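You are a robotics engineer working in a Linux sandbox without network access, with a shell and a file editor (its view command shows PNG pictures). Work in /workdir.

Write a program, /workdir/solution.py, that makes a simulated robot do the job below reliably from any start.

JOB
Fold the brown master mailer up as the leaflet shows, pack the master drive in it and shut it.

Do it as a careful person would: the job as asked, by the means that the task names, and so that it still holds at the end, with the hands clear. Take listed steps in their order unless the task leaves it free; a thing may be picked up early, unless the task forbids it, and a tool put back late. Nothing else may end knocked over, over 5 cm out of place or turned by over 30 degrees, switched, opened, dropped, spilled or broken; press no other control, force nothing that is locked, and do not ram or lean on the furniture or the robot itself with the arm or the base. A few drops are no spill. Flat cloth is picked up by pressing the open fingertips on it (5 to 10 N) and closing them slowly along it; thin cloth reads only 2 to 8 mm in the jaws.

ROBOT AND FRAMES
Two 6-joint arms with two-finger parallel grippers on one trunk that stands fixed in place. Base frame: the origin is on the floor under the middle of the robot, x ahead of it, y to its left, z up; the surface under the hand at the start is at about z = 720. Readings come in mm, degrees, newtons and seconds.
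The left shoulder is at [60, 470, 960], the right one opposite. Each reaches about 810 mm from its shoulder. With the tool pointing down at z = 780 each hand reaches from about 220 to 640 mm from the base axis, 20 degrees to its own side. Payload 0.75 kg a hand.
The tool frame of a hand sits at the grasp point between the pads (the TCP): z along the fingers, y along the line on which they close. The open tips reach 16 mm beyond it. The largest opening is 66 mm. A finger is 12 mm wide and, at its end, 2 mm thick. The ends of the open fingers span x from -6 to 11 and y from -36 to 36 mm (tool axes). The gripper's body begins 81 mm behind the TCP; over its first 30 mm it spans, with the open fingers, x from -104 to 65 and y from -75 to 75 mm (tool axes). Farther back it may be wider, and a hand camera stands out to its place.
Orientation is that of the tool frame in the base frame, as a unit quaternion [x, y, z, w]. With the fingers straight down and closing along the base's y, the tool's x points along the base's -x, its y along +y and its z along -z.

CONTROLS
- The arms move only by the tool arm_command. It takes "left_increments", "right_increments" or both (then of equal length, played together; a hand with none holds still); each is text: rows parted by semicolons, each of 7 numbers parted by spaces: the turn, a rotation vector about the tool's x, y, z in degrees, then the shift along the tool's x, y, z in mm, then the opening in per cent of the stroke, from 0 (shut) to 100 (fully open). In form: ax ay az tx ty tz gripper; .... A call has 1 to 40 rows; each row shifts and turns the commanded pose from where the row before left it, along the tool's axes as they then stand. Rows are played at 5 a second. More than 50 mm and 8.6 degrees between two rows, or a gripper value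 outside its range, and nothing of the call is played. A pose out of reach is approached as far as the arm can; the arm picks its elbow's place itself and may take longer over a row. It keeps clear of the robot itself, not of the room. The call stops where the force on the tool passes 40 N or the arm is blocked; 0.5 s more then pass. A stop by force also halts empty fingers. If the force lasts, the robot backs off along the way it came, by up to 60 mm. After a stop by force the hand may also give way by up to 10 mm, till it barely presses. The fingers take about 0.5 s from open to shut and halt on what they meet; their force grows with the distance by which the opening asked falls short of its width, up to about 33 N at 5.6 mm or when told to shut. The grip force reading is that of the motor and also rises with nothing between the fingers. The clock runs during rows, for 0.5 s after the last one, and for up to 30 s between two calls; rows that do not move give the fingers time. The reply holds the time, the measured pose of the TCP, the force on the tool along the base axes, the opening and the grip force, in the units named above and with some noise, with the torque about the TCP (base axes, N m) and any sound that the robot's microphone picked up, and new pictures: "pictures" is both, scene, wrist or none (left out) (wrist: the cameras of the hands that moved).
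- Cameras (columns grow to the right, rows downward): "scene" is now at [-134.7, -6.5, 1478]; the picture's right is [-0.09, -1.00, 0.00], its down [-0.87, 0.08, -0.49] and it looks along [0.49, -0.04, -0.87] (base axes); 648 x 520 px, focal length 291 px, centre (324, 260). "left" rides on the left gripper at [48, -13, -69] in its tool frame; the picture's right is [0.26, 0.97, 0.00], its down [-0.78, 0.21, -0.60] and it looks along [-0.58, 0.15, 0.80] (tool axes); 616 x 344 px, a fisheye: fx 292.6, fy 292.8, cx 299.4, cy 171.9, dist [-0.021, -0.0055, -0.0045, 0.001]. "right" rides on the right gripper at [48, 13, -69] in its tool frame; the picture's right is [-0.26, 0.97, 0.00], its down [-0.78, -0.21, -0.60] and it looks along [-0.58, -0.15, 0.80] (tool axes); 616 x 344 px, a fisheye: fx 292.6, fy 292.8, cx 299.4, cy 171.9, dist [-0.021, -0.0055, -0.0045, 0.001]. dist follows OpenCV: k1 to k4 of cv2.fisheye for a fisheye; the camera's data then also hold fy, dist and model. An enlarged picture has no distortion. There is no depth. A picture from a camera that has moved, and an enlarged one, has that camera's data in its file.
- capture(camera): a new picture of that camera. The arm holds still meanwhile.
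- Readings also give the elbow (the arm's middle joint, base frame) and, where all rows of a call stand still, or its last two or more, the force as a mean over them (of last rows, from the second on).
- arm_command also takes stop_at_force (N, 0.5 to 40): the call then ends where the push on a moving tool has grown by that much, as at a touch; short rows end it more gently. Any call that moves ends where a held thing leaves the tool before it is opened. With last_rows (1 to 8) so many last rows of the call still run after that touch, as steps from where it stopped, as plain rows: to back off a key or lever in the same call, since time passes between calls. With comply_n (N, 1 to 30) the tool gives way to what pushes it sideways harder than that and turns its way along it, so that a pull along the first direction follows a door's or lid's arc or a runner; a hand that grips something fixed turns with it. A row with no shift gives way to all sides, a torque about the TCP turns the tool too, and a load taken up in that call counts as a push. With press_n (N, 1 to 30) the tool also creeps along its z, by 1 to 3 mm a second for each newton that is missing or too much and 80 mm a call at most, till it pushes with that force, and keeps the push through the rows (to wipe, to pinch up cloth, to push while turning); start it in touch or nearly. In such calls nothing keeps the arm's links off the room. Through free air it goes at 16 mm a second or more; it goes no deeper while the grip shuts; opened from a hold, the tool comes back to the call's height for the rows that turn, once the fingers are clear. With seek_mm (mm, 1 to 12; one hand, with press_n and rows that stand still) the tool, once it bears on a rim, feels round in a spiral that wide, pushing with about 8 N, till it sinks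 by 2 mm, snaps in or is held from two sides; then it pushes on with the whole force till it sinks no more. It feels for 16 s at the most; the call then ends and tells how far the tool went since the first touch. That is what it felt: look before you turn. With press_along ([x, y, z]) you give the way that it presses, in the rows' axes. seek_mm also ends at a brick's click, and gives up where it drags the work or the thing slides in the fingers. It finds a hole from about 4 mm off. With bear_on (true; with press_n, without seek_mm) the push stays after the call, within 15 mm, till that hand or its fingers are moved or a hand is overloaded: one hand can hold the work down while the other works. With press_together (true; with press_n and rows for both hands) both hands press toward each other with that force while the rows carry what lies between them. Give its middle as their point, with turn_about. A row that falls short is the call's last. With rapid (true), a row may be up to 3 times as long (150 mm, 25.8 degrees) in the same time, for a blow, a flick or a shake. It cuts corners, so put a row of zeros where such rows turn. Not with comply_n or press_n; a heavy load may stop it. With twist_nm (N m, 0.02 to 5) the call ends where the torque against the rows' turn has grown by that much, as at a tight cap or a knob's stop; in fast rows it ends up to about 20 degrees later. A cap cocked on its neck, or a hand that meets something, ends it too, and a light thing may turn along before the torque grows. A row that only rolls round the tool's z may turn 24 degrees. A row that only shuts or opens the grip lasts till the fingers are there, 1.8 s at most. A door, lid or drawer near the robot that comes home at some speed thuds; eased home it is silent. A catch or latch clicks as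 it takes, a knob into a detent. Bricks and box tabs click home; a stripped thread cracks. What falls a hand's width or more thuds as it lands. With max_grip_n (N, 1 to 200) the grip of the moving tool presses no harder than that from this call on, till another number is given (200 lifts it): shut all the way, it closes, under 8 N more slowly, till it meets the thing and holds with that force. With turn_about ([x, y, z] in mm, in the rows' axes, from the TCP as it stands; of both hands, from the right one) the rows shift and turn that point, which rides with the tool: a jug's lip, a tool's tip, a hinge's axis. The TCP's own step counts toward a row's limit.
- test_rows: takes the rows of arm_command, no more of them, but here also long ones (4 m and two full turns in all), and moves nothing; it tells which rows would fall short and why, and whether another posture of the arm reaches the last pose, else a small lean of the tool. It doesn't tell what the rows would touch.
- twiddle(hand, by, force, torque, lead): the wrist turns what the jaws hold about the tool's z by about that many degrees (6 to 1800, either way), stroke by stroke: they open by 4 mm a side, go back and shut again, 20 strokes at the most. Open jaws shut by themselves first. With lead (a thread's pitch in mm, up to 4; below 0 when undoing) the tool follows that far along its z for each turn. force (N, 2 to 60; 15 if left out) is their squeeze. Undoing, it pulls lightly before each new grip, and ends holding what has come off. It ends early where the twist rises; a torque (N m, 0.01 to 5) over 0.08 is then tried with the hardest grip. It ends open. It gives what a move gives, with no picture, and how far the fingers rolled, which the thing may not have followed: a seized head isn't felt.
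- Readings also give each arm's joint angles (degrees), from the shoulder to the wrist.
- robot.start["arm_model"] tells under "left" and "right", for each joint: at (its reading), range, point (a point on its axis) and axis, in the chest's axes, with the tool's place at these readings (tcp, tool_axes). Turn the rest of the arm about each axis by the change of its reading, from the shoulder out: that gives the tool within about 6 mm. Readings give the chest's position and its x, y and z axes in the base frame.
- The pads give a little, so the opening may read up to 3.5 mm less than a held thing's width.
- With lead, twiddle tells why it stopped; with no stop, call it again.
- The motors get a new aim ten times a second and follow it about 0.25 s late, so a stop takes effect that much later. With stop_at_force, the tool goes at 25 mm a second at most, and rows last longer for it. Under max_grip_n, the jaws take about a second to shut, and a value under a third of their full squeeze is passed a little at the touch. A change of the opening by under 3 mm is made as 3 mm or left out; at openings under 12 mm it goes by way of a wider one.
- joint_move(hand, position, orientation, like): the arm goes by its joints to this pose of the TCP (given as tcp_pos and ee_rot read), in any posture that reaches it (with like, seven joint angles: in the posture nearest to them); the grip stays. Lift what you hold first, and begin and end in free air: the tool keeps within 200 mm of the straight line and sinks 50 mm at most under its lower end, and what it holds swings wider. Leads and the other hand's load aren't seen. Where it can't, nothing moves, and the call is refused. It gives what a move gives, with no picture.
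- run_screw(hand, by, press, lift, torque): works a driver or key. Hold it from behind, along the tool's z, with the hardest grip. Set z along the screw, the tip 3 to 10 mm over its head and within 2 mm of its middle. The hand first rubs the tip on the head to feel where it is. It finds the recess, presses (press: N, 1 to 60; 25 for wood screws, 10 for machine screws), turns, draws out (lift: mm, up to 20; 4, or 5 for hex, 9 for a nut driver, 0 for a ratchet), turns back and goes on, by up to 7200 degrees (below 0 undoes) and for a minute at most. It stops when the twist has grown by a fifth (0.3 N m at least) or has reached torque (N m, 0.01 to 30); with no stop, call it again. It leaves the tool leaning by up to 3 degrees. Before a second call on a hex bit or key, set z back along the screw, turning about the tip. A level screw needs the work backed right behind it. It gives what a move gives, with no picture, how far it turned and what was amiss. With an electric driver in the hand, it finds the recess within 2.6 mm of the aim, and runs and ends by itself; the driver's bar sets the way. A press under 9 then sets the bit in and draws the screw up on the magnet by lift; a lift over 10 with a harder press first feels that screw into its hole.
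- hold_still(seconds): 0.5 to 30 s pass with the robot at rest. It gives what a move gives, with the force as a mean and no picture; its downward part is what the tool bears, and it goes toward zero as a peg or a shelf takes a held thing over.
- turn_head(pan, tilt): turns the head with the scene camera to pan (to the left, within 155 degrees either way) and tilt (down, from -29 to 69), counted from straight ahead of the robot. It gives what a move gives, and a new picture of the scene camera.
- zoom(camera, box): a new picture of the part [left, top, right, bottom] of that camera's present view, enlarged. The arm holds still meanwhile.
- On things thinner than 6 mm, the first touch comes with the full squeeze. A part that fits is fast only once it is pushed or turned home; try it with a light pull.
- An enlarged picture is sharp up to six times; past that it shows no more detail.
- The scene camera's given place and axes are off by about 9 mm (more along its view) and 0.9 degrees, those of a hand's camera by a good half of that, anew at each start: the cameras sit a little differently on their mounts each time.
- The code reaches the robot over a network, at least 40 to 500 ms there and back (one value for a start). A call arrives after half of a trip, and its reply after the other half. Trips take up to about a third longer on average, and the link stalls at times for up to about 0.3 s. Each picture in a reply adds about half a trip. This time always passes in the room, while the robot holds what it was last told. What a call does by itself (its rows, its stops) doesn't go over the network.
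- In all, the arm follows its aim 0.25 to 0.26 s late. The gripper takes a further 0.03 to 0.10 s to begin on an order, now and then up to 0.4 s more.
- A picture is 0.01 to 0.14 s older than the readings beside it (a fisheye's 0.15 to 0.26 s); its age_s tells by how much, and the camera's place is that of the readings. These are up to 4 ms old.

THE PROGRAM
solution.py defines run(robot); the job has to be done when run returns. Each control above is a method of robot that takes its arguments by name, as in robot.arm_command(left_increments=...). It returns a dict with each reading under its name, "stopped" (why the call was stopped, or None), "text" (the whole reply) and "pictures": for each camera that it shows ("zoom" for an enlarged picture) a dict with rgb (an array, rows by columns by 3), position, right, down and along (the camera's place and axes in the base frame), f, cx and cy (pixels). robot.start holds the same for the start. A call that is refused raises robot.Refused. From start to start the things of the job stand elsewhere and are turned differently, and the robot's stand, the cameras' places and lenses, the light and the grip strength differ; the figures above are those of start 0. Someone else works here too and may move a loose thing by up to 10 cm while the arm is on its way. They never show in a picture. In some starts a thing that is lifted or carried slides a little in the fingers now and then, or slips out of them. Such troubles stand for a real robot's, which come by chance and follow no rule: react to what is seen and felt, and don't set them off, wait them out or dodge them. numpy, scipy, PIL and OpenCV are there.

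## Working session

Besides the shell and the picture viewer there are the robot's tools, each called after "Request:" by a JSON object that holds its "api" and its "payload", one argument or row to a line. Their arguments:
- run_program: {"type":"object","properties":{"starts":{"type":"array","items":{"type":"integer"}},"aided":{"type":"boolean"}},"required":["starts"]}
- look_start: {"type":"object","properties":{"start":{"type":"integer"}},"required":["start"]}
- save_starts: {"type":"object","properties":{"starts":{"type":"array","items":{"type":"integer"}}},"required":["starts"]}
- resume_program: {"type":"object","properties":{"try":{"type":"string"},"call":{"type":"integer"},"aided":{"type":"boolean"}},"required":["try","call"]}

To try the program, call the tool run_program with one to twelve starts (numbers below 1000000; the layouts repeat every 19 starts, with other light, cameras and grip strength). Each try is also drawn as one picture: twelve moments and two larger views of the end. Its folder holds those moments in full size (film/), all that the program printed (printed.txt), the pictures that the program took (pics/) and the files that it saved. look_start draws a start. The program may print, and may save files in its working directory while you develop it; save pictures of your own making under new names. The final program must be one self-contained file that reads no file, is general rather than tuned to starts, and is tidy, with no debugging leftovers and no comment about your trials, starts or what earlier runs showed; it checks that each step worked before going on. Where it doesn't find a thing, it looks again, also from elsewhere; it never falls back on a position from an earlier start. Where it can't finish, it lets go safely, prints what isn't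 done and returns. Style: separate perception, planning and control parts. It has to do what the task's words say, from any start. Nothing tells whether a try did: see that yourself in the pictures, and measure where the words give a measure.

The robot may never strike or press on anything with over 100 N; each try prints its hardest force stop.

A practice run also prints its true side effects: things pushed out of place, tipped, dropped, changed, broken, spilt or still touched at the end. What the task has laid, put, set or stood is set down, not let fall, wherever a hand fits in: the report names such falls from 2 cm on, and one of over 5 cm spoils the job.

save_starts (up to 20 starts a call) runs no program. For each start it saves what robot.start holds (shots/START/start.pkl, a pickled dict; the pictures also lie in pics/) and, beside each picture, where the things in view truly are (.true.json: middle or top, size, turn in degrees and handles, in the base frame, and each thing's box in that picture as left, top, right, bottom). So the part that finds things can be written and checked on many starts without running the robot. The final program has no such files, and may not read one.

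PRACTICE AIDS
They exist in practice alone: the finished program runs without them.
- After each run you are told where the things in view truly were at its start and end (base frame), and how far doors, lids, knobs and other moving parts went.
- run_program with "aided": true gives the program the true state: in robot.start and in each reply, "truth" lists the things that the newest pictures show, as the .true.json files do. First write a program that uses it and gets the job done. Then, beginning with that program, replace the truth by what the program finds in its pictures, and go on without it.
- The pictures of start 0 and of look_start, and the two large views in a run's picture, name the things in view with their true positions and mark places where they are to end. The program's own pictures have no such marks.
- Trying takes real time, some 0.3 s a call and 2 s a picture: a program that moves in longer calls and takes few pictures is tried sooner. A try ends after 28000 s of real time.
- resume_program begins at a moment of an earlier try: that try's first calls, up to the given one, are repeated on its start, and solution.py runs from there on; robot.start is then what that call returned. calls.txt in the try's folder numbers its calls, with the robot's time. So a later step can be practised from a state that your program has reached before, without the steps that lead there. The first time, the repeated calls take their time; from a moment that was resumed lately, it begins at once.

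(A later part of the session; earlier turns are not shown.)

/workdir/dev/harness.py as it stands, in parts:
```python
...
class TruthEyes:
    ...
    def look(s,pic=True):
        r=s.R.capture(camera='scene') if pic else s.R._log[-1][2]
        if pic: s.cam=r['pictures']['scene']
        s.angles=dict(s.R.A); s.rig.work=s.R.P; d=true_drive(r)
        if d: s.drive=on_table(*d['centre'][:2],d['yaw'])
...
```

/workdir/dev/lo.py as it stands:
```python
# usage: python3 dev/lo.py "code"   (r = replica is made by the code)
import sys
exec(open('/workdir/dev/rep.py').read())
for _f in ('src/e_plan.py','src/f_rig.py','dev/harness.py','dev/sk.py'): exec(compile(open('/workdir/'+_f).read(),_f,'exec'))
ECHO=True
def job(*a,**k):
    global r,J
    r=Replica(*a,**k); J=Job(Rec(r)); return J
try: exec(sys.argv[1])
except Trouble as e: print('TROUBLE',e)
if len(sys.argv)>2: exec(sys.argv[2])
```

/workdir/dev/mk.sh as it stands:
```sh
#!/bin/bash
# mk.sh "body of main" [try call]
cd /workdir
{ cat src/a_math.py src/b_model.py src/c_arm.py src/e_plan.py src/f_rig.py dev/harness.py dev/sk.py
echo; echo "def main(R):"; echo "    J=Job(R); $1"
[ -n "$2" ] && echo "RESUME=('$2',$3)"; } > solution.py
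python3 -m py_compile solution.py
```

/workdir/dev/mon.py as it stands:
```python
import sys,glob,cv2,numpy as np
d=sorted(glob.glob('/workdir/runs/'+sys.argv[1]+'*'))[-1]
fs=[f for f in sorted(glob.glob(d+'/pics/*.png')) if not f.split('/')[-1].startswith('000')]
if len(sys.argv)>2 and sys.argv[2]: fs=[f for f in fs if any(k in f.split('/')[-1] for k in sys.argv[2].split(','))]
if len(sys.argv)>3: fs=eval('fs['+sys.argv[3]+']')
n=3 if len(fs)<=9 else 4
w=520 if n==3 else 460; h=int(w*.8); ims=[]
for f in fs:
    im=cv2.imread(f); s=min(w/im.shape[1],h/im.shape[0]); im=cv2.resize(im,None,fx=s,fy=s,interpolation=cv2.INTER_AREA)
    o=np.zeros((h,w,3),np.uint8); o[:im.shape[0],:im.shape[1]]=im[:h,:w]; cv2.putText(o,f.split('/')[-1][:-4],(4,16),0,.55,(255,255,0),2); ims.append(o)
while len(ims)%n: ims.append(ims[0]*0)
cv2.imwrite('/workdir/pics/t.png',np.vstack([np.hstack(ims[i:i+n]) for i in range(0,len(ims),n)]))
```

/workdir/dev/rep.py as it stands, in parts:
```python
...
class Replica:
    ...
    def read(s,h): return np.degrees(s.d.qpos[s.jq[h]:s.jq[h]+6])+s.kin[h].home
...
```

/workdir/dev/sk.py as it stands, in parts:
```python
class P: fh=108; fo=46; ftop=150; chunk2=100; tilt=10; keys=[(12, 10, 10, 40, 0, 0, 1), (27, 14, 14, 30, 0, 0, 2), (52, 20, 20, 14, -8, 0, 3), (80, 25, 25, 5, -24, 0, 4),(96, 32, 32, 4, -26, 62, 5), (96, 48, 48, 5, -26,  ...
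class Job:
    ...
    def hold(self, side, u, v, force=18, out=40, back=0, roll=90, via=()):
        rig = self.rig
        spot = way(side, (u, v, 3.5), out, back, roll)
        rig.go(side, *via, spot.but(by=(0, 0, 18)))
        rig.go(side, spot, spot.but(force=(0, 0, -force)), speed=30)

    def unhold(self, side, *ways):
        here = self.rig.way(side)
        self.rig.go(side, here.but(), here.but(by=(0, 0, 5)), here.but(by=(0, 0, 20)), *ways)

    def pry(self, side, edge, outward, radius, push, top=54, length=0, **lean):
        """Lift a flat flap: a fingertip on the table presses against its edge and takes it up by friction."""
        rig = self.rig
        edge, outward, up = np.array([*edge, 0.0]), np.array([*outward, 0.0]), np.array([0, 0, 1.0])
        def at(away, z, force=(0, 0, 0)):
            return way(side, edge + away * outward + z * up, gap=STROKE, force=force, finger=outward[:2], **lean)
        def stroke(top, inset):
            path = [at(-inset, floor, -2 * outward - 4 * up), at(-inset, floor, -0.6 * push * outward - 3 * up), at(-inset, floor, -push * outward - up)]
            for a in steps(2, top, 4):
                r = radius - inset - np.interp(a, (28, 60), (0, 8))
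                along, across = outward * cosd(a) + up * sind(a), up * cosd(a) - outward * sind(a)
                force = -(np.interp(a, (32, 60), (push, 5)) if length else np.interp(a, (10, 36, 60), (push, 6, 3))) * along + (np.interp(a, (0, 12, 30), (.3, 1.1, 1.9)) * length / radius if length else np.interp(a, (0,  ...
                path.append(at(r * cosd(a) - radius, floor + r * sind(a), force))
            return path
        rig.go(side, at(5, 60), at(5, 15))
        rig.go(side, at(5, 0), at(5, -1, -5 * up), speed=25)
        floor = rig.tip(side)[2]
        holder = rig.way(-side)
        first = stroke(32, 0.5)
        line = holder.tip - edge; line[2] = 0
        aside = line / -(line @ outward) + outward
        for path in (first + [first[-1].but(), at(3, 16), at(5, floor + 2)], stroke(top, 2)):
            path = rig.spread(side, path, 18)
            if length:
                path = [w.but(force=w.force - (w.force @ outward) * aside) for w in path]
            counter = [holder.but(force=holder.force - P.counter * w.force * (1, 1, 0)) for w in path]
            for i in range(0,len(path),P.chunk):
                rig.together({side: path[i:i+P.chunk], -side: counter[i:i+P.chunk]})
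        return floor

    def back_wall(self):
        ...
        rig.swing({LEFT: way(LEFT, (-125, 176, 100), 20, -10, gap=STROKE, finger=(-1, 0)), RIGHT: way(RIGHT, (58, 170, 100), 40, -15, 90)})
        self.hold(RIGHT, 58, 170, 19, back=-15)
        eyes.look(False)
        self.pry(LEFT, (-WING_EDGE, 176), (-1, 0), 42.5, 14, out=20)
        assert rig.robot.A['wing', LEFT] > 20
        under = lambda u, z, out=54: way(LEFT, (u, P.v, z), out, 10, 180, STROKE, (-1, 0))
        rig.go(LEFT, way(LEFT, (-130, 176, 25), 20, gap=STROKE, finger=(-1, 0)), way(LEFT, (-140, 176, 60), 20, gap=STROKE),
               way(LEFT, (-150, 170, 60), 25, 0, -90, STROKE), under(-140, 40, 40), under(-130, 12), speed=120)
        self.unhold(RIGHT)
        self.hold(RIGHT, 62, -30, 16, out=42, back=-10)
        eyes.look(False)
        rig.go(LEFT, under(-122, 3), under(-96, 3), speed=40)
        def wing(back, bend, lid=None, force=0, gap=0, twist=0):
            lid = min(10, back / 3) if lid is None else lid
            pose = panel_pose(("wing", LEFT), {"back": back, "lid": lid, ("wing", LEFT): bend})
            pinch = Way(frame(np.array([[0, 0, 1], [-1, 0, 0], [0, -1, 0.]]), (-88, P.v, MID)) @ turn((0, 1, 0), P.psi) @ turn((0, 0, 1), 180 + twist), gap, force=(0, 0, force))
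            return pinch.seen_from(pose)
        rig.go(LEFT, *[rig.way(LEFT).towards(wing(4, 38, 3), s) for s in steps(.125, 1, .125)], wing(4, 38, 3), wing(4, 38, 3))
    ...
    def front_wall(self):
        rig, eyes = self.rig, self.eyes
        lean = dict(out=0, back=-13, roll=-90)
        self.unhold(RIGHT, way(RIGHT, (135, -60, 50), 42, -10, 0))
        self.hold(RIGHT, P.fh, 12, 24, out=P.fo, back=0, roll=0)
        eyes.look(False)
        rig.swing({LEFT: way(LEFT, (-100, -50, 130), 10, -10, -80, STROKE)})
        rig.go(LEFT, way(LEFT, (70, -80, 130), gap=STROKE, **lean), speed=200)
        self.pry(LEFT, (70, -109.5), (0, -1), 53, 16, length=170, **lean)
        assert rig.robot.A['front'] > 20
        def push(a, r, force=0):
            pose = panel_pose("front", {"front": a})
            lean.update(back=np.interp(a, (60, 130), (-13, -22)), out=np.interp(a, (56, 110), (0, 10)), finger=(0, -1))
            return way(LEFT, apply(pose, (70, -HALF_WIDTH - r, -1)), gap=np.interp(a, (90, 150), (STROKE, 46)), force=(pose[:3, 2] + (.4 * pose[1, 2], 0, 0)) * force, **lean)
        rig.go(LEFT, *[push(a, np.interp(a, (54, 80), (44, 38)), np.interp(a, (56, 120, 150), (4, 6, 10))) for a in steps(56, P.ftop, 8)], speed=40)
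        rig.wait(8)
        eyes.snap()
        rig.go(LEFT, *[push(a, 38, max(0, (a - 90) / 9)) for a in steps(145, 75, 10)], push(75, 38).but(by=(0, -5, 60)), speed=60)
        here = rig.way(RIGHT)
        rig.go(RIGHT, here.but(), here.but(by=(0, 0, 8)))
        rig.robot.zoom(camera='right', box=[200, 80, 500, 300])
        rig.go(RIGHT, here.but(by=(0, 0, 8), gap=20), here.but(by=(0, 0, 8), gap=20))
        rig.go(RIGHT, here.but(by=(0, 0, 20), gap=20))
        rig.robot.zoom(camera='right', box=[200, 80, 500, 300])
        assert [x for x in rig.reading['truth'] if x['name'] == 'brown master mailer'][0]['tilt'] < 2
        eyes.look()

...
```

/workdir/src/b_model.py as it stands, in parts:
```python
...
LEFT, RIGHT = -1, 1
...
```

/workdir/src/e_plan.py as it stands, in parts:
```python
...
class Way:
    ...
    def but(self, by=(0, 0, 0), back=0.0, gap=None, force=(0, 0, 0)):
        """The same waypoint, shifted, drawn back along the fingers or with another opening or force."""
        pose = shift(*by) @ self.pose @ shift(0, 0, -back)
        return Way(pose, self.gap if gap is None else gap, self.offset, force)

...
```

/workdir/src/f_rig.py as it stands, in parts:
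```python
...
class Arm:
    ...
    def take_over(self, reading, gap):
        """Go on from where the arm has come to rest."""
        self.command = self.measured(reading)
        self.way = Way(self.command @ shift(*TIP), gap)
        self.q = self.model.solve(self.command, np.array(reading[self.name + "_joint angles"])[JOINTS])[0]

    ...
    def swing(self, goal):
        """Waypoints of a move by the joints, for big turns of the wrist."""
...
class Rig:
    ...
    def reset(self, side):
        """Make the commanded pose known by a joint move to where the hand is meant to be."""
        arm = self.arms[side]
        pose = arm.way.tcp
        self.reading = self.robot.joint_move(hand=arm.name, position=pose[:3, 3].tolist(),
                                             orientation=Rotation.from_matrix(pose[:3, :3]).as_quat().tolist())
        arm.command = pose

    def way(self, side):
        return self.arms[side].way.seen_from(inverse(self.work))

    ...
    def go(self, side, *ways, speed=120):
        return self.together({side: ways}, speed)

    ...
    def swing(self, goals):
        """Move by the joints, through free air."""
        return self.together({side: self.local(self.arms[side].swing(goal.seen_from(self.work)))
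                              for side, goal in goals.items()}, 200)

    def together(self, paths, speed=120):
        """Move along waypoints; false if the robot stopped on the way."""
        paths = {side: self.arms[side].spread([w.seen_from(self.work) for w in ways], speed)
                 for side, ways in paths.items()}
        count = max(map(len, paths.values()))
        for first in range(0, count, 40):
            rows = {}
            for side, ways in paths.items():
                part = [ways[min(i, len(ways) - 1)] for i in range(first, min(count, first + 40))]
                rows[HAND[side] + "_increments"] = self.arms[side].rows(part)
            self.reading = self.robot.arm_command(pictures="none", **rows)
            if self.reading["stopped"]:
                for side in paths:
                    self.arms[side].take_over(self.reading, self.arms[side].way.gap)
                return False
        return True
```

Request:
{"api": "resume_program", "payload": {
  "try": "024_start12",
  "call": 40,
  "aided": true
}}

```text
start 12: the program ran to its end; ended at 148 s after 5 calls; force stops 0; side effects: master box right side is still touched; picture: runs/025_start12/film.png
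truly, at the start (base frame, mm): brown master mailer middle [315.0, 104.0, 721.0], turned -88.0 degrees; master drive middle [510.0, -174.0, 730.0], turned -57.0 degrees; brown master mailer inside top [319.0, 104.0, 723.0], turned -88.0 degrees; brown master mailer right inner wall middle [322.0, -70.0, 721.0], turned to 0.0 degrees (shut 90.0, open 0.0); brown master mailer right wall top middle [321.0, -41.0, 721.0], turned to 0.0 degrees (shut 90.0, open 0.0); brown master mailer right outer wall middle [320.0, -11.0, 721.0], turned to -0.0 degrees (shut 90.0, open 0.0); brown master mailer left back ear middle [392.0, 217.0, 721.0], turned to 0.0 degrees (shut 90.0, open 0.0); brown master mailer left outer wall middle [310.0, 219.0, 721.0], turned to -0.0 degrees (shut 90.0, open 0.0); brown master mailer back wall middle [398.0, 107.0, 721.0], turned to -0.0 degrees (shut 90.0, open 0.0); brown master mailer left wall top middle [309.0, 249.0, 721.0], turned to 0.0 degrees (shut 90.0, open 0.0); brown master mailer right back ear middle [401.0, -2.0, 721.0], turned to 0.0 degrees (shut 90.0, open 0.0); brown master mailer right front ear middle [238.0, -9.0, 721.0], turned to -0.0 degrees (shut 90.0, open 0.0); brown master mailer left lid wing middle [477.0, 207.0, 721.0], turned to 0.0 degrees (shut 90.0, open 0.0); brown master mailer left inner wall middle [308.0, 278.0, 721.0], turned to 0.0 degrees (shut 90.0, open 0.0); brown master mailer lid middle [479.0, 110.0, 721.0], turned to -0.0 degrees (shut 90.0, open 0.0); brown master mailer left front ear middle [229.0, 210.0, 721.0], turned to -0.0 degrees (shut 90.0, open 0.0)
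truly, at the end (base frame, mm): brown master mailer middle [381.0, 96.0, 726.0], turned -92.0 degrees; master drive middle [510.0, -174.0, 730.0], turned -57.0 degrees; brown master mailer inside top [385.0, 96.0, 728.0], turned -92.0 degrees; brown master mailer right outer wall middle [377.0, -18.0, 734.0], turned to 4.9 degrees (shut 90.0, open 0.0); brown master mailer right back ear middle [442.0, -14.0, 756.0], turned to -14.0 degrees (shut 90.0, open 0.0); brown master mailer right wall top middle [376.0, -48.0, 738.0], turned to 0.5 degrees (shut 90.0, open 0.0); brown master mailer right inner wall middle [375.0, -77.0, 742.0], turned to 0.0 degrees (shut 90.0, open 0.0); brown master mailer right front ear middle [315.0, -9.0, 755.0], turned to -13.1 degrees (shut 90.0, open 0.0); brown master mailer right lid wing middle [435.0, 3.0, 840.0], turned to 0.4 degrees (shut 90.0, open 0.0); brown master mailer front wall middle [324.0, 99.0, 752.0], turned to 87.9 degrees (shut 90.0, open 0.0); brown master mailer lid middle [439.0, 99.0, 835.0], turned to 7.8 degrees (shut 90.0, open 0.0); brown master mailer back wall middle [440.0, 95.0, 753.0], turned to 85.0 degrees (shut 90.0, open 0.0); brown master mailer tuck flap middle [434.0, 103.0, 912.0], turned to 0.3 degrees (shut 90.0, open 0.0); brown master mailer left lid wing middle [441.0, 195.0, 831.0], turned to 3.1 degrees (shut 90.0, open 0.0); brown master mailer left front ear middle [322.0, 208.0, 746.0], turned to -13.1 degrees (shut 90.0, open 0.0); brown master mailer left outer wall middle [385.0, 211.0, 722.0], turned to 2.2 degrees (shut 90.0, open 0.0)
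truly, parts that move: brown master mailer right inner wall turns from 90 (shut) to 0 (open) degrees: 0 at the start, 0 to 0 on the way, 0 at the end; brown master mailer right wall top turns from 90 (shut) to 0 (open) degrees: 0 at the start, 0 to 0.5 on the way, 0.5 at the end; brown master mailer right outer wall turns from 90 (shut) to 0 (open) degrees: -0 at the start, -0 to 4.9 on the way, 4.9 at the end; brown master mailer left back ear turns from 90 (shut) to 0 (open) degrees: 0 at the start, -14.1 to 0 on the way, -14.1 at the end; brown master mailer left outer wall turns from 90 (shut) to 0 (open) degrees: -0 at the start, -0 to 2.2 on the way, 2.2 at the end; brown master mailer back wall turns from 90 (shut) to 0 (open) degrees: -0 at the start, -0 to 86.9 on the way, 85 at the end; brown master mailer left wall top turns from 90 (shut) to 0 (open) degrees: 0 at the start, 0 to 0.1 on the way, 0.1 at the end; brown master mailer right back ear turns from 90 (shut) to 0 (open) degrees: 0 at the start, -14.1 to 0 on the way, -14 at the end
```

```bash
cd /workdir; tail -n +41 runs/025*/out.txt | cut -c1-220; python3 dev/mon.py 025 zoom
```

```text
41 144 front_wall (384 104 -92 t2) lo=2 ro=4 |r 107 15 11 e 1 1 -0 F 2 -3 3 o0 
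42 0 zoom (383 104 -92 t2) 
43 146 front_wall (384 97 -93) ro=2 |r 99 15 12 e 1 1 0 F 1 0 -2 o20 
44 147 front_wall (381 98 -92 t3) B=86 ro=3 |r 100 15 22 e 1 0 -1 F 4 -2 3 o20 
45 0 zoom (381 97 -92 t3) 
TROUBLE 
```

View /workdir/pics/t.png

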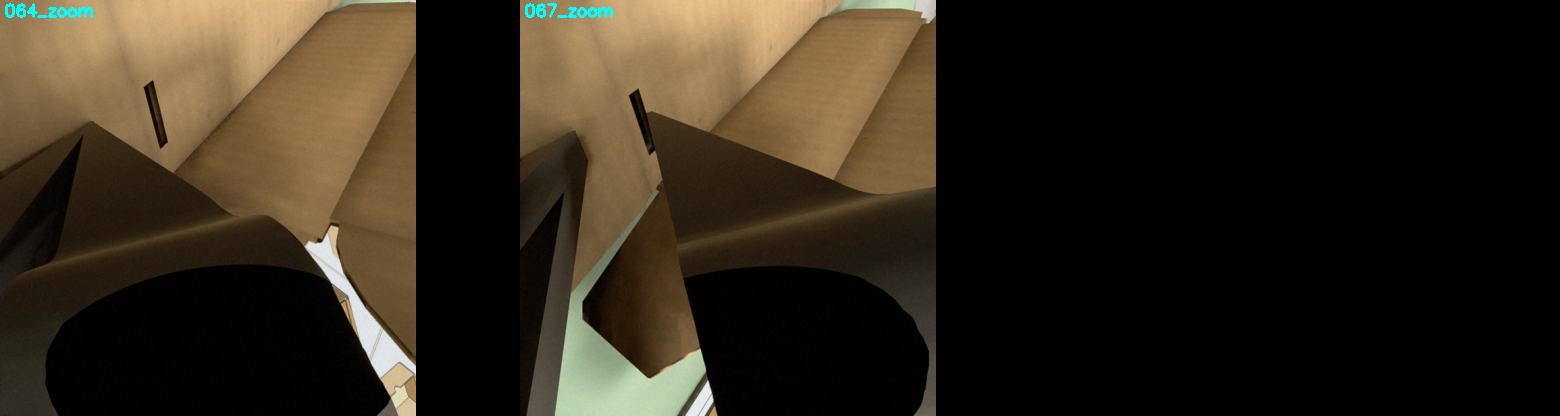

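```bash
cd /workdir; cat >> dev/sk.py <<'E'

    def exp_press(self):
        rig = self.rig; self.eyes.look(); globals()['FINE'] = True
        rig.swing({RIGHT: way(RIGHT, (108, -90, 60), 46, 0, 0)})
        for (u, v, z, out, roll) in ((160, -90, 0, 46, 0), (60, 12, 3, 46, 0), (108, 12, 3, 35, 0), (108, 12, 3, 46, 0)):
            spot = way(RIGHT, (u, v, z), out, 0, roll)
            rig.go(RIGHT, spot.but(by=(0, 0, 15)))
            for f in (5, 14, 22, 30):
                rig.go(RIGHT, spot.but(force=(0, 0, -f)), speed=30)
            rig.go(RIGHT, spot.but(force=(0, 0, -14)))
            rig.go(RIGHT, spot.but(), spot.but(by=(0, 0, 15)))
E
dev/mk.sh "J.exp_press()"
```

```text
(no output)
```

Request:
{"api": "run_program", "payload": {
  "starts": [12],
  "aided": true
}}

```text
start 12: the program ran to its end; ended at 52 s after 32 calls; force stops 0; side effects: none; picture: runs/026_start12/film.png
truly, at the start (base frame, mm): brown master mailer middle [315.0, 104.0, 721.0], turned -88.0 degrees; master drive middle [510.0, -174.0, 730.0], turned -57.0 degrees; brown master mailer inside top [319.0, 104.0, 723.0], turned -88.0 degrees; brown master mailer right inner wall middle [322.0, -70.0, 721.0], turned to 0.0 degrees (shut 90.0, open 0.0); brown master mailer right wall top middle [321.0, -41.0, 721.0], turned to 0.0 degrees (shut 90.0, open 0.0); brown master mailer right outer wall middle [320.0, -11.0, 721.0], turned to -0.0 degrees (shut 90.0, open 0.0); brown master mailer left back ear middle [392.0, 217.0, 721.0], turned to 0.0 degrees (shut 90.0, open 0.0); brown master mailer left outer wall middle [310.0, 219.0, 721.0], turned to -0.0 degrees (shut 90.0, open 0.0); brown master mailer back wall middle [398.0, 107.0,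 721.0], turned to -0.0 degrees (shut 90.0, open 0.0); brown master mailer left wall top middle [309.0, 249.0, 721.0], turned to 0.0 degrees (shut 90.0, open 0.0); brown master mailer right back ear middle [401.0, -2.0, 721.0], turned to 0.0 degrees (shut 90.0, open 0.0); brown master mailer right front ear middle [238.0, -9.0, 721.0], turned to -0.0 degrees (shut 90.0, open 0.0); brown master mailer left lid wing middle [477.0, 207.0, 721.0], turned to 0.0 degrees (shut 90.0, open 0.0); brown master mailer left inner wall middle [308.0, 278.0, 721.0], turned to 0.0 degrees (shut 90.0, open 0.0); brown master mailer lid middle [479.0, 110.0, 721.0], turned to -0.0 degrees (shut 90.0, open 0.0); brown master mailer left front ear middle [229.0, 210.0, 721.0], turned to -0.0 degrees (shut 90.0, open 0.0)
truly, at the end (base frame, mm): brown master mailer middle [315.0, 104.0, 721.0], turned -88.0 degrees; master drive middle [510.0, -174.0, 730.0], turned -57.0 degrees; brown master mailer inside top [319.0, 104.0, 723.0], turned -88.0 degrees; brown master mailer right outer wall middle [320.0, -11.0, 721.0], turned to -0.0 degrees (shut 90.0, open 0.0); brown master mailer right back ear middle [401.0, -2.0, 721.0], turned to 0.0 degrees (shut 90.0, open 0.0); brown master mailer right wall top middle [321.0, -41.0, 721.0], turned to 0.0 degrees (shut 90.0, open 0.0); brown master mailer back wall middle [398.0, 107.0, 721.0], turned to -0.0 degrees (shut 90.0, open 0.0); brown master mailer right inner wall middle [322.0, -70.0, 721.0], turned to 0.0 degrees (shut 90.0, open 0.0); brown master mailer right front ear middle [238.0, -9.0, 721.0], turned to -0.0 degrees (shut 90.0, open 0.0); brown master mailer right lid wing middle [484.0, 14.0, 721.0], turned to 0.0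 degrees (shut 90.0, open 0.0); brown master mailer front wall middle [232.0, 101.0, 721.0], turned to 0.0 degrees (shut 90.0, open 0.0); brown master mailer lid middle [479.0, 110.0, 721.0], turned to -0.0 degrees (shut 90.0, open 0.0); brown master mailer left back ear middle [392.0, 217.0, 721.0], turned to 0.0 degrees (shut 90.0, open 0.0); brown master mailer left outer wall middle [310.0, 219.0, 721.0], turned to -0.0 degrees (shut 90.0, open 0.0); brown master mailer left lid wing middle [477.0, 207.0, 721.0], turned to 0.0 degrees (shut 90.0, open 0.0); brown master mailer left front ear middle [229.0, 210.0, 721.0], turned to -0.0 degrees (shut 90.0, open 0.0)
truly, parts that move: brown master mailer right inner wall turns from 90 (shut) to 0 (open) degrees: 0 at the start, 0 to 0 on the way, 0 at the end; brown master mailer right wall top turns from 90 (shut) to 0 (open) degrees: 0 at the start, 0 to 0 on the way, 0 at the end; brown master mailer right outer wall turns from 90 (shut) to 0 (open) degrees: -0 at the start, -0 to -0 on the way, -0 at the end; brown master mailer left back ear turns from 90 (shut) to 0 (open) degrees: 0 at the start, 0 to 0 on the way, 0 at the end; brown master mailer left outer wall turns from 90 (shut) to 0 (open) degrees: -0 at the start, -0 to -0 on the way, -0 at the end; brown master mailer back wall turns from 90 (shut) to 0 (open) degrees: -0 at the start, -0 to -0 on the way, -0 at the end; brown master mailer left wall top turns from 90 (shut) to 0 (open) degrees: 0 at the start, 0 to 0 on the way, 0 at the end; brown master mailer right back ear turns from 90 (shut) to 0 (open) degrees: 0 at the start, 0 to 0 on the way, 0 at the end
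```

```bash
cd /workdir; tail -n +4 runs/026*/out.txt | cut -c1-220
```

```text
4 8 exp_press |r 108.8 -88.2 59.7 e 0.7 1.8 -0.3 F 0.5 -0.6 -0.6 o0 
5 9 exp_press |r 129.6 -87.7 40.3 e -30.4 2.3 25.3 F 1.1 -0.6 -1.2 o0 right hand out of reach, approached as far as the arm can: row 2 (row 2: the arm would meet the robot's body; short by 17.0 mm and 0.0 degrees)
6 10 exp_press |r 129.8 -87.8 40.1 e -30.2 2.2 40.1 F 0.3 -0.7 -1.2 o0 right hand out of reach, approached as far as the arm can: row 1 (row 1: the arm would meet the robot's body; short by 5.0 mm and 0.0 degrees)
7 11 exp_press |r 130.0 -88.0 39.9 e -30.0 2.0 39.9 F 1.0 0.2 -1.9 o0 right hand out of reach, approached as far as the arm can: row 1 (row 1: the arm would meet the robot's body; short by 4.0 mm and 1.0 degrees)
8 12 exp_press |r 130.1 -88.1 39.7 e -29.9 1.9 39.7 F 0.7 -0.0 -1.4 o0 right hand out of reach, approached as far as the arm can: row 1 (row 1: the arm would meet the robot's body; short by 4.0 mm and 1.0 degrees)
9 13 exp_press |r 130.3 -88.2 39.4 e -29.7 1.8 39.4 F 0.1 -0.8 -0.5 o0 right hand out of reach, approached as far as the arm can: row 1 (row 1: the arm would meet the robot's body; short by 4.0 mm and 1.0 degrees)
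10 15 exp_press |r 124.0 -85.5 45.7 e -36.0 4.6 45.7 F -0.4 -0.1 1.8 o0 
11 17 exp_press |r 110.7 -78.4 84.4 e -49.3 11.6 69.4 F 2.0 -1.7 2.1 o0 
12 19 exp_press |r 12.4 24.2 101.6 e -47.7 12.2 83.6 F -2.9 2.6 -0.5 o0 
13 21 exp_press |r 12.5 23.3 79.0 e -47.5 11.3 76.0 F -2.2 1.6 -2.0 o0 
14 22 exp_press |r 16.8 21.1 66.6 e -43.2 9.2 63.6 F 0.3 -0.5 -1.2 o0 
15 24 exp_press |r 23.9 16.9 53.2 e -36.1 4.9 50.2 F -0.1 -0.1 -0.9 o0 
16 25 exp_press |r 32.6 12.0 37.7 e -27.4 0.0 34.7 F -0.6 -0.7 -0.1 o0 
17 27 exp_press |r 25.8 15.9 45.2 e -34.2 4.0 42.2 F 0.4 0.8 3.1 o0 
18 29 exp_press |r 10.8 24.6 101.7 e -49.2 12.6 83.7 F 3.1 -2.7 2.4 o0 
19 30 exp_press |r 59.2 26.6 97.0 e -48.8 14.6 79.0 F 3.1 -2.4 3.6 o0 
20 32 exp_press |r 60.6 24.6 77.5 e -47.4 12.6 74.5 F -1.4 0.8 -1.8 o0 
21 33 exp_press |r 64.1 23.7 67.3 e -43.9 11.7 64.3 F 1.3 -1.0 -1.6 o0 
22 35 exp_press |r 71.8 17.3 53.9 e -36.3 5.3 50.9 F 0.0 0.0 -1.7 o0 
23 36 exp_press |r 77.4 13.1 42.8 e -30.6 1.1 39.8 F -0.0 -0.2 -1.1 o0 
24 38 exp_press |r 72.1 17.3 48.4 e -35.9 5.3 45.4 F -0.5 0.8 1.3 o0 
25 40 exp_press |r 60.9 24.4 95.7 e -47.1 12.4 77.7 F 2.5 -1.7 2.4 o0 
26 41 exp_press |r 59.5 24.2 98.9 e -48.5 12.2 80.9 F 0.6 0.1 -1.4 o0 
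27 43 exp_press |r 61.1 22.1 77.6 e -46.9 10.2 74.6 F -2.2 0.6 -1.8 o0 
28 44 exp_press |r 65.9 20.3 64.7 e -42.1 8.3 61.7 F -0.1 0.7 -0.5 o0 
29 46 exp_press |r 71.0 16.5 53.2 e -37.0 4.5 50.2 F -0.1 0.1 -0.9 o0 
30 47 exp_press |r 76.7 12.9 40.0 e -31.4 0.9 37.0 F 0.7 -0.8 -1.6 o0 
31 50 exp_press |r 72.5 15.0 44.3 e -35.5 3.0 41.3 F 0.7 0.4 1.0 o0 
32 52 exp_press |r 60.4 25.3 95.8 e -47.6 13.3 77.8 F 3.3 -3.1 2.0 o0 
```

```bash
cd /workdir; python3 - <<'E'
s=open('src/f_rig.py').read()
s=s.replace("""            if self.reading["stopped"]:
                for side in paths:
                    self.arms[side].take_over(self.reading, self.arms[side].way.gap)
                return False
""","""            if self.reading["stopped"] or "out of reach" in self.reading["text"]:
                for side in paths:
                    self.arms[side].take_over(self.reading, self.arms[side].way.gap)
                    self.reset(side)
                return False
""")
open('src/f_rig.py','w').write(s)
s=open('dev/sk.py').read()
s=s.replace("way(RIGHT, (108, -90, 60), 46, 0, 0)","way(RIGHT, (160, 140, 60), 46, 0, 0)").replace("(160, -90, 0, 46, 0)","(160, 140, 0, 46, 0)")
open('dev/sk.py','w').write(s)
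E
dev/mk.sh "J.exp_press()"
```

```text
(no output)
```

Request:
{"api": "run_program", "payload": {
  "starts": [12],
  "aided": true
}}

```text
start 12: the program ran to its end; ended at 57 s after 35 calls; force stops 3, the hardest at 44 N; side effects: master box is still touched; master box right inner is still touched; picture: runs/027_start12/film.png
truly, at the start (base frame, mm): brown master mailer middle [315.0, 104.0, 721.0], turned -88.0 degrees; master drive middle [510.0, -174.0, 730.0], turned -57.0 degrees; brown master mailer inside top [319.0, 104.0, 723.0], turned -88.0 degrees; brown master mailer right inner wall middle [322.0, -70.0, 721.0], turned to 0.0 degrees (shut 90.0, open 0.0); brown master mailer right wall top middle [321.0, -41.0, 721.0], turned to 0.0 degrees (shut 90.0, open 0.0); brown master mailer right outer wall middle [320.0, -11.0, 721.0], turned to -0.0 degrees (shut 90.0, open 0.0); brown master mailer left back ear middle [392.0, 217.0, 721.0], turned to 0.0 degrees (shut 90.0, open 0.0); brown master mailer left outer wall middle [310.0, 219.0, 721.0], turned to -0.0 degrees (shut 90.0, open 0.0); brown master mailer back wall middle [398.0, 107.0, 721.0], turned to -0.0 degrees (shut 90.0, open 0.0); brown master mailer left wall top middle [309.0, 249.0, 721.0], turned to 0.0 degrees (shut 90.0, open 0.0); brown master mailer right back ear middle [401.0, -2.0, 721.0], turned to 0.0 degrees (shut 90.0, open 0.0); brown master mailer right front ear middle [238.0, -9.0, 721.0], turned to -0.0 degrees (shut 90.0, open 0.0); brown master mailer left lid wing middle [477.0, 207.0, 721.0], turned to 0.0 degrees (shut 90.0, open 0.0); brown master mailer left inner wall middle [308.0, 278.0, 721.0], turned to 0.0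 degrees (shut 90.0, open 0.0); brown master mailer lid middle [479.0, 110.0, 721.0], turned to -0.0 degrees (shut 90.0, open 0.0); brown master mailer left front ear middle [229.0, 210.0, 721.0], turned to -0.0 degrees (shut 90.0, open 0.0)
truly, at the end (base frame, mm): brown master mailer middle [338.0, 99.0, 767.0], turned -89.0 degrees; master drive middle [512.0, -173.0, 730.0], turned -57.0 degrees; brown master mailer inside top [342.0, 99.0, 769.0], turned -89.0 degrees; brown master mailer right outer wall middle [340.0, -15.0, 784.0], turned to -8.2 degrees (shut 90.0, open 0.0); brown master mailer right wall top middle [340.0, -45.0, 785.0], turned to -3.8 degrees (shut 90.0, open 0.0); brown master mailer right back ear middle [421.0, -8.0, 790.0], turned to 0.1 degrees (shut 90.0, open 0.0); brown master mailer right inner wall middle [341.0, -74.0, 783.0], turned to -3.2 degrees (shut 90.0, open 0.0); brown master mailer right front ear middle [258.0, -11.0, 783.0], turned to 0.0 degrees (shut 90.0, open 0.0); brown master mailer back wall middle [422.0, 100.0, 771.0], turned to -0.7 degrees (shut 90.0, open 0.0); brown master mailer front wall middle [256.0, 97.0, 764.0], turned to 0.5 degrees (shut 90.0, open 0.0); brown master mailer right lid wing middle [505.0, 7.0, 791.0], turned to 0.0 degrees (shut 90.0, open 0.0); brown master mailer lid middle [503.0, 101.0, 774.0], turned to -0.0 degrees (shut 90.0, open 0.0); brown master mailer left outer wall middle [337.0, 212.0, 747.0], turned to 0.9 degrees (shut 90.0, open 0.0); brown master mailer left back ear middle [419.0, 208.0, 752.0], turned to 1.3 degrees (shut 90.0, open 0.0); brown master mailer left front ear middle [256.0, 205.0, 745.0], turned to 1.3 degrees (shut 90.0, open 0.0); brown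 master mailer left wall top middle [337.0, 241.0, 742.0], turned to 1.0 degrees (shut 90.0, open 0.0)
truly, parts that move: brown master mailer right inner wall turns from 90 (shut) to 0 (open) degrees: 0 at the start, -3.2 to 0 on the way, -3.2 at the end; brown master mailer right wall top turns from 90 (shut) to 0 (open) degrees: 0 at the start, -3.8 to 0 on the way, -3.8 at the end; brown master mailer right outer wall turns from 90 (shut) to 0 (open) degrees: -0 at the start, -8.2 to 0.1 on the way, -8.2 at the end; brown master mailer left back ear turns from 90 (shut) to 0 (open) degrees: 0 at the start, 0 to 1.3 on the way, 1.3 at the end; brown master mailer left outer wall turns from 90 (shut) to 0 (open) degrees: -0 at the start, -0 to 2 on the way, 0.9 at the end; brown master mailer back wall turns from 90 (shut) to 0 (open) degrees: -0 at the start, -0.7 to -0 on the way, -0.7 at the end; brown master mailer left wall top turns from 90 (shut) to 0 (open) degrees: 0 at the start, 0 to 1.1 on the way, 1 at the end; brown master mailer right back ear turns from 90 (shut) to 0 (open) degrees: 0 at the start, 0 to 0.1 on the way, 0.1 at the end
```

```bash
cd /workdir; tail -n +4 runs/027*/out.txt | cut -c1-120
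```

```text
4 6 exp_press |r 160.1 140.4 58.7 e 0.1 0.5 -1.3 F 0.2 -0.3 -0.9 o0 
5 7 exp_press |r 160.0 140.7 13.4 e -0.0 0.7 -1.6 F -2.7 2.8 -2.5 o0 
6 9 exp_press |r 158.9 145.0 12.2 e -1.2 5.0 12.2 F -9.9 13.2 -26.9 o0 
7 10 exp_press |r 158.6 144.7 11.1 e -1.5 4.7 11.1 F -6.2 11.3 -33.3 o0 
8 12 exp_press |r 158.2 144.9 11.9 e -1.8 4.9 11.9 F -0.9 3.2 -7.1 o0 stopped in row 3 (right hand): the force on the to
9 13 join 
10 16 exp_press |r 158.4 143.8 10.9 e -1.7 3.8 10.9 F -1.0 1.5 -6.4 o0 stopped in row 10 (right hand): the force on the 
11 17 join 
12 18 exp_press |r 158.4 143.5 10.7 e -1.7 3.5 10.7 F -2.4 5.8 -37.1 o0 
13 20 exp_press |r 161.1 138.3 14.4 e 1.0 -1.7 -0.6 F 2.2 -4.1 2.9 o0 
14 23 exp_press |r 59.6 9.1 17.7 e -0.4 -2.8 -0.3 F 2.7 -2.8 3.4 o0 
15 24 exp_press (318 108 -88) |r 62.3 8.2 4.5 e -1.4 -1.2 1.5 F -3.5 3.2 -11.4 o0 
16 26 exp_press |r 62.0 8.3 3.8 e -1.9 -0.8 0.8 F -3.7 1.6 -22.0 o0 
17 27 exp_press |r 62.1 8.4 3.8 e -1.8 -0.6 0.8 F -5.5 3.0 -28.6 o0 
18 29 exp_press |r 61.9 8.3 4.0 e -2.2 -0.7 1.0 F -0.2 0.3 -3.9 o0 stopped in row 3 (right hand): the force on the tool 
19 30 join (319 108 -88) 
20 32 exp_press |r 62.3 8.2 4.0 e -1.9 -0.7 1.0 F 6.0 -2.1 -15.0 o0 
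21 34 exp_press (319 106 -88 t4) lfe=2 lo=2 |r 61.8 8.3 16.2 e -0.1 0.2 -1.8 F 3.6 -2.5 3.2 o0 
22 36 exp_press (318 75 -88) |r 78.1 11.2 17.3 e -0.5 0.6 -0.7 F 2.0 -3.0 3.4 o0 
23 37 exp_press (319 77 -88) |r 81.8 9.3 3.2 e 1.0 -0.2 0.2 F -5.9 3.6 -10.7 o0 
24 38 exp_press (320 77 -88) |r 82.0 9.3 2.8 e 0.9 0.2 -0.2 F -7.6 6.0 -21.7 o0 
25 40 exp_press |r 82.3 9.6 2.8 e 1.0 0.3 -0.2 F -5.1 5.1 -29.0 o0 
26 41 exp_press |r 82.4 9.7 2.9 e 1.1 0.4 -0.1 F -5.6 3.1 -35.6 o0 
27 44 exp_press (320 78 -88) |r 82.3 9.6 2.8 e 0.5 0.6 -0.2 F -7.9 4.6 -22.3 o0 
28 46 exp_press |r 81.4 8.9 16.7 e -0.5 0.5 -1.3 F 3.1 -2.4 2.8 o0 
29 47 exp_press |r 82.2 8.1 16.8 e 0.2 -0.3 -1.2 F 0.6 -0.9 -1.7 o0 
30 48 exp_press (321 80 -88) lo=0 |r 82.8 6.8 4.9 e -1.0 -0.5 1.9 F -3.7 2.2 -10.5 o0 
31 50 exp_press |r 82.8 7.0 4.7 e -1.1 -0.4 1.7 F -4.3 3.1 -20.2 o0 
32 51 exp_press (322 80 -88) |r 83.1 7.0 4.7 e -0.9 -0.4 1.7 F -1.7 2.3 -27.3 o0 
33 52 exp_press |r 83.2 7.1 4.6 e -0.7 -0.2 1.6 F -6.4 4.0 -38.5 o0 
34 55 exp_press (326 87 -89 t3) |r 82.2 6.9 16.3 e -8.3 3.6 13.3 F -1.3 -0.1 2.9 o0 
35 57 exp_press (339 99 -89 t10) ro=-8 rt=-4 ri=-3 |r 81.0 6.2 66.4 e -21.7 15.0 48.4 F 3.2 -1.8 2.8 o0 
```

```bash
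cd /workdir; python3 - <<'E'
s=open('dev/sk.py').read()
a=s.index("        here = rig.way(RIGHT)\n        rig.go(RIGHT, here.but(), here.but(by=(0, 0, 8)))"); b=s.index("        assert [x for x in rig.reading['truth']")
s=s[:a]+"        self.unhold(RIGHT)\n"+s[b:]
s=s[:s.index("\n    def exp_press")]
s=s.replace("self.hold(RIGHT, P.fh, 12, 24, out=P.fo","self.hold(RIGHT, P.fh, 9, 20, out=P.fo").replace("fh=108; fo=46; ftop=150","fh=110; fo=40; ftop=148")
s=s.replace("holder.force - P.counter * w.force","holder.force - (.7 if length else .6) * w.force")
open('dev/sk.py','w').write(s)
E
python3 dev/lo.py "job(12,pose=(384,108,-90),ang={'back':87,'lid':7,('back ear',-1):-14,('back ear',1):-14},err=1); J.eyes.look(); J.rig.swing({RIGHT:way(RIGHT,(76,-97,30),42,-16,0)}); J.front_wall()" | cut -c1-230 | tail -n +6; dev/mk.sh "J.back_wall(); J.front_wall(); J.body()" 021 27
```

```text
6 13 hold |r 111 10 21 e 1 1 -0 F 0 0 0 o-1 
7 15 hold |r 110 10 4 e 0 1 1 F -1 1 -21 o-1 R.f-/r outer:21
8 19 front_wall |l -100 -50 130 e 0 0 0 F 0 0 0 o66 
9 21 front_wall |l 71 -81 130 e 1 -1 -0 F 0 0 0 o66 
10 23 pry |l 70 -115 15 e 0 0 -0 F 0 0 0 o66 
11 24 pry |l 69 -115 0 e -1 0 1 F 6 3 -14 o66 L.f+/table:14
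12 33 pry (385 108 -90) F=12 |l 70 -116 2 e 0 0 -0 F 0 0 0 o66 |r 108 8 4 e -3 0 1 F 0 1 -24 o-1 L.f+/front:19
13 38 pry (387 110 -92) F=72 |l 71 -72 38 e -2 12 2 F 0 4 1 o66 |r 106 4 4 e -6 -5 1 F -2 -4 -24 o-1 
14 42 front_wall (388 110 -92) F=146 |l 74 -28 25 e 2 0 1 F 1 5 -9 o47 
15 50 hold (389 110 -92) L.cam/R.rail:3
16 53 front_wall F=86 |l 74 -76 97 e 0 0 -0 F 0 0 0 o66 
17 56 unhold (389 109 -92) |r 112 8 23 e 1 1 -0 F 0 0 0 o-1 
18 56 capt 
```

Request:
{"api": "resume_program", "payload": {
  "try": "021_start12",
  "call": 27,
  "aided": true
}}

```text
start 12: the program ran to its end; ended at 275 s after 60 calls; force stops 0; side effects: none; picture: runs/028_start12/film.png
truly, at the start (base frame, mm): brown master mailer middle [315.0, 104.0, 721.0], turned -88.0 degrees; master drive middle [510.0, -174.0, 730.0], turned -57.0 degrees; brown master mailer inside top [319.0, 104.0, 723.0], turned -88.0 degrees; brown master mailer right inner wall middle [322.0, -70.0, 721.0], turned to 0.0 degrees (shut 90.0, open 0.0); brown master mailer right wall top middle [321.0, -41.0, 721.0], turned to 0.0 degrees (shut 90.0, open 0.0); brown master mailer right outer wall middle [320.0, -11.0, 721.0], turned to -0.0 degrees (shut 90.0, open 0.0); brown master mailer left back ear middle [392.0, 217.0, 721.0], turned to 0.0 degrees (shut 90.0, open 0.0); brown master mailer left outer wall middle [310.0, 219.0, 721.0], turned to -0.0 degrees (shut 90.0, open 0.0); brown master mailer back wall middle [398.0, 107.0, 721.0], turned to -0.0 degrees (shut 90.0, open 0.0); brown master mailer left wall top middle [309.0, 249.0, 721.0], turned to 0.0 degrees (shut 90.0, open 0.0); brown master mailer right back ear middle [401.0, -2.0, 721.0], turned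 to 0.0 degrees (shut 90.0, open 0.0); brown master mailer right front ear middle [238.0, -9.0, 721.0], turned to -0.0 degrees (shut 90.0, open 0.0); brown master mailer left lid wing middle [477.0, 207.0, 721.0], turned to 0.0 degrees (shut 90.0, open 0.0); brown master mailer left inner wall middle [308.0, 278.0, 721.0], turned to 0.0 degrees (shut 90.0, open 0.0); brown master mailer lid middle [479.0, 110.0, 721.0], turned to -0.0 degrees (shut 90.0, open 0.0); brown master mailer left front ear middle [229.0, 210.0, 721.0], turned to -0.0 degrees (shut 90.0, open 0.0)
truly, at the end (base frame, mm): brown master mailer middle [391.0, 107.0, 721.0], turned -96.0 degrees; master drive middle [510.0, -174.0, 730.0], turned -57.0 degrees; brown master mailer inside top [395.0, 107.0, 723.0], turned -96.0 degrees; brown master mailer left inner wall middle [400.0, 206.0, 782.0], turned to 61.3 degrees (shut 90.0, open 0.0); brown master mailer left front ear middle [366.0, 197.0, 748.0], turned to 84.7 degrees (shut 90.0, open 0.0); brown master mailer left wall top middle [402.0, 229.0, 766.0], turned to 38.3 degrees (shut 90.0, open 0.0); brown master mailer left outer wall middle [401.0, 212.0, 742.0], turned to 50.7 degrees (shut 90.0, open 0.0); brown master mailer left back ear middle [434.0, 191.0, 750.0], turned to 84.2 degrees (shut 90.0, open 0.0); brown master mailer right inner wall middle [380.0, -3.0, 778.0], turned to 67.2 degrees (shut 90.0, open 0.0); brown master mailer left lid wing middle [462.0, 197.0, 830.0], turned to 2.9 degrees (shut 90.0, open 0.0); brown master mailer right front ear middle [349.0, 23.0, 748.0], turned to 82.6 degrees (shut 90.0, open 0.0); brown master mailer front wall middle [333.0, 113.0, 748.0], turned to 87.6 degrees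 (shut 90.0, open 0.0); brown master mailer right wall top middle [378.0, -22.0, 759.0], turned to 34.5 degrees (shut 90.0, open 0.0); brown master mailer right outer wall middle [380.0, -1.0, 739.0], turned to 39.7 degrees (shut 90.0, open 0.0); brown master mailer right lid wing middle [444.0, 5.0, 830.0], turned to 0.4 degrees (shut 90.0, open 0.0); brown master mailer lid middle [454.0, 101.0, 829.0], turned to 7.7 degrees (shut 90.0, open 0.0)
truly, parts that move: brown master mailer right inner wall turns from 90 (shut) to 0 (open) degrees: 0 at the start, 0 to 119.3 on the way, 67.2 at the end; brown master mailer right wall top turns from 90 (shut) to 0 (open) degrees: 0 at the start, 0 to 50.4 on the way, 34.5 at the end; brown master mailer right outer wall turns from 90 (shut) to 0 (open) degrees: -0 at the start, -0 to 89.9 on the way, 39.7 at the end; brown master mailer left back ear turns from 90 (shut) to 0 (open) degrees: 0 at the start, -14.1 to 161.2 on the way, 84.2 at the end; brown master mailer left outer wall turns from 90 (shut) to 0 (open) degrees: -0 at the start, -0.1 to 90.1 on the way, 50.7 at the end; brown master mailer back wall turns from 90 (shut) to 0 (open) degrees: -0 at the start, -0 to 86.9 on the way, 82.4 at the end; brown master mailer left wall top turns from 90 (shut) to 0 (open) degrees: 0 at the start, 0 to 67.7 on the way, 38.3 at the end; brown master mailer right back ear turns from 90 (shut) to 0 (open) degrees: 0 at the start, -14.1 to 157.2 on the way, 81.9 at the end
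```

```bash
cd /workdir; tail -n +30 runs/028*/out.txt | cut -c1-220; python3 dev/mon.py 028 zoom
```

```text
30 100 hold (387 107 -93) |r 109 10 3 e -1 2 -1 F 0 1 -23 o0 
31 104 front_wall |l -101 -51 129 e -1 -1 -1 F -2 -2 1 o66 
32 106 front_wall |l 71 -82 129 e 1 -2 -1 F 3 2 -0 o66 
33 108 pry |l 68 -116 13 e -2 -1 -2 F 0 1 -2 o66 
34 110 pry |l 69 -114 -1 e -1 0 -0 F 7 4 -12 o66 
35 119 pry F=5 |l 69 -114 -1 e -1 1 -1 F -1 0 -1 o66 |r 109 10 3 e -1 2 -1 F -4 4 -26 o0 
36 124 pry (388 108 -94) F=71 |l 73 -72 37 e 1 11 2 F 3 6 -1 o66 |r 109 10 3 e -2 1 -0 F -1 -6 -21 o0 
37 128 front_wall lfe=-5 rfe=-7 F=141 |l 74 -28 27 e 2 -2 4 F 9 14 -20 o47 
38 137 hold lfe=-28 rfe=-28 F=148 
39 0 zoom 
40 141 front_wall lfe=-12 rfe=-12 F=88 |l 73 -74 96 e 1 0 -1 F -1 0 2 o64 
41 144 unhold (388 107 -94) |r 110 10 23 e 0 1 -1 F 3 -2 3 o0 
42 0 capt 
43 151 grab |l -189 -31 128 e 1 0 -2 F -1 -3 2 o0 |r 90 -66 110 e 0 1 0 F 0 -1 2 o40 
44 155 grab (388 108 -94) B=85 F=89 |r 44 -58 29 e 3 -2 -5 F -2 1 -5 o2 
45 158 ear |l -112 -91 25 e 0 -2 -1 F 1 1 -1 o0 
46 163 ear (389 107 -95) lfe=162 |l -51 -43 24 e -1 1 -2 F 0 0 -1 o0 
47 165 ear lfe=85 |l -104 -19 68 e 0 -1 -2 F 0 0 3 o0 
48 168 ear |l -114 87 24 e 0 1 -2 F 1 3 -2 o0 
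49 173 ear (388 108 -94) B=74 lbe=161 |l -50 40 24 e 1 -1 -2 F 0 4 -2 o0 
50 175 ear lbe=84 |l -104 14 67 e 0 0 -3 F -1 -2 4 o0 
51 0 capt 
52 179 let_go |r 89 -68 113 e -2 -2 -1 F 4 -2 1 o36 
53 185 grab |l -91 -68 108 e -1 -1 -2 F -3 -2 1 o40 |r 189 -31 130 e -1 -1 -0 F 4 -2 1 o0 
54 189 grab (387 106 -96) |l -39 -59 32 e 1 -3 -2 F 3 2 -8 o2 
55 191 ear |r 113 -90 23 e 1 0 -3 F -3 2 -2 o0 
56 196 ear (388 106 -95) rfe=147 |r 53 -35 24 e 3 8 -2 F -5 0 -2 o0 
57 199 ear rfe=77 |r 105 -17 69 e 0 0 -1 F 2 -2 4 o0 
58 201 ear |r 113 88 25 e 0 0 -1 F -2 2 -3 o0 
59 206 ear rbe=157 |r 50 37 25 e -1 -3 -1 F -3 2 -2 o0 
60 209 ear rbe=82 |r 104 14 70 e 0 0 -0 F 2 -2 3 o0 
61 0 capt 
62 212 side_wall |r 210 -8 10 e 1 0 1 F -2 3 -1 o0 
63 214 side_wall (391 110 -96 t10) B=76 lo=6 lt=2 li=2 F=88 |l -43 -61 43 e 1 -1 -2 F -2 -2 3 o2 
64 215 side_wall |r 184 -10 8 e 1 -1 -1 F -3 3 -1 o0 
65 218 side_wall (391 109 -95) lo=1 ro=13 rt=8 ri=7 |l -39 -59 32 e -1 1 -2 F 4 4 -7 o2 |r 182 -11 13 e 2 0 -3 F -3 1 3 o0 
66 226 side_wall (390 107 -96) rbe=89 rfe=89 ro=88 rt=47 ri=97 |r 62 -12 33 e 5 -2 -6 F 6 -1 -2 o46 
67 0 zoom 
68 230 side_wall (392 108 -95) B=78 ri=112 |r 77 -10 32 e -4 3 9 F -7 2 -9 o19 
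69 232 side_wall rt=50 ri=118 |r 85 -10 32 e -1 3 6 F 1 -1 4 o14 
70 0 zoom ro=90 ri=119 
71 234 side_wall (390 106 -97) B=80 rbe=82 rfe=86 ro=51 rt=35 ri=68 |r 86 -35 79 e 1 -1 -1 F 5 -1 2 o30 
72 0 capt 
73 238 let_go |l -90 -70 112 e 0 0 -2 F -1 -2 2 o36 
74 243 grab |l -187 -30 129 e 3 0 -1 F 0 3 0 o0 |r 90 -67 109 e 0 0 -1 F 4 -2 1 o39 
75 247 grab (389 106 -97) rfe=84 ro=41 ri=73 |r 41 -58 31 e 1 -2 -3 F -1 0 -7 o2 
76 249 side_wall |l -209 -7 9 e 0 1 0 F 1 2 -2 o0 
77 251 side_wall (393 99 -97 t10) rfe=80 ri=67 F=86 |r 42 -62 45 e 0 -2 -1 F 4 -3 2 o2 
78 253 side_wall (394 98 -98 t10) |l -188 -16 8 e -2 1 -1 F 1 -2 0 o0 
79 255 side_wall (394 103 -98) lo=16 lt=9 li=8 rfe=84 F=89 |l -182 -17 13 e -2 -1 -3 F 0 -2 3 o0 |r 41 -58 31 e 3 3 -3 F -5 2 -7 o2 
80 263 side_wall (393 104 -98) lbe=89 lfe=89 lo=88 lt=66 li=91 |l -64 -17 32 e -5 -4 -7 F -3 1 -3 o46 
81 0 zoom 
82 267 side_wall (393 104 -97) lo=90 lt=68 li=111 |l -74 -12 27 e 6 1 4 F 2 3 -10 o9 
83 268 side_wall (393 105 -97) B=82 li=113 |l -80 -12 26 e 6 1 0 F -1 0 4 o8 
84 0 zoom 
85 271 side_wall (390 107 -96) lbe=84 lfe=86 lo=52 lt=39 li=62 |l -85 -34 79 e 0 0 -1 F -2 -3 2 o30 
86 0 capt 
87 275 let_go (391 108 -96) rfe=83 |r 90 -67 113 e -1 1 -1 F 4 -3 1 o36 
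```

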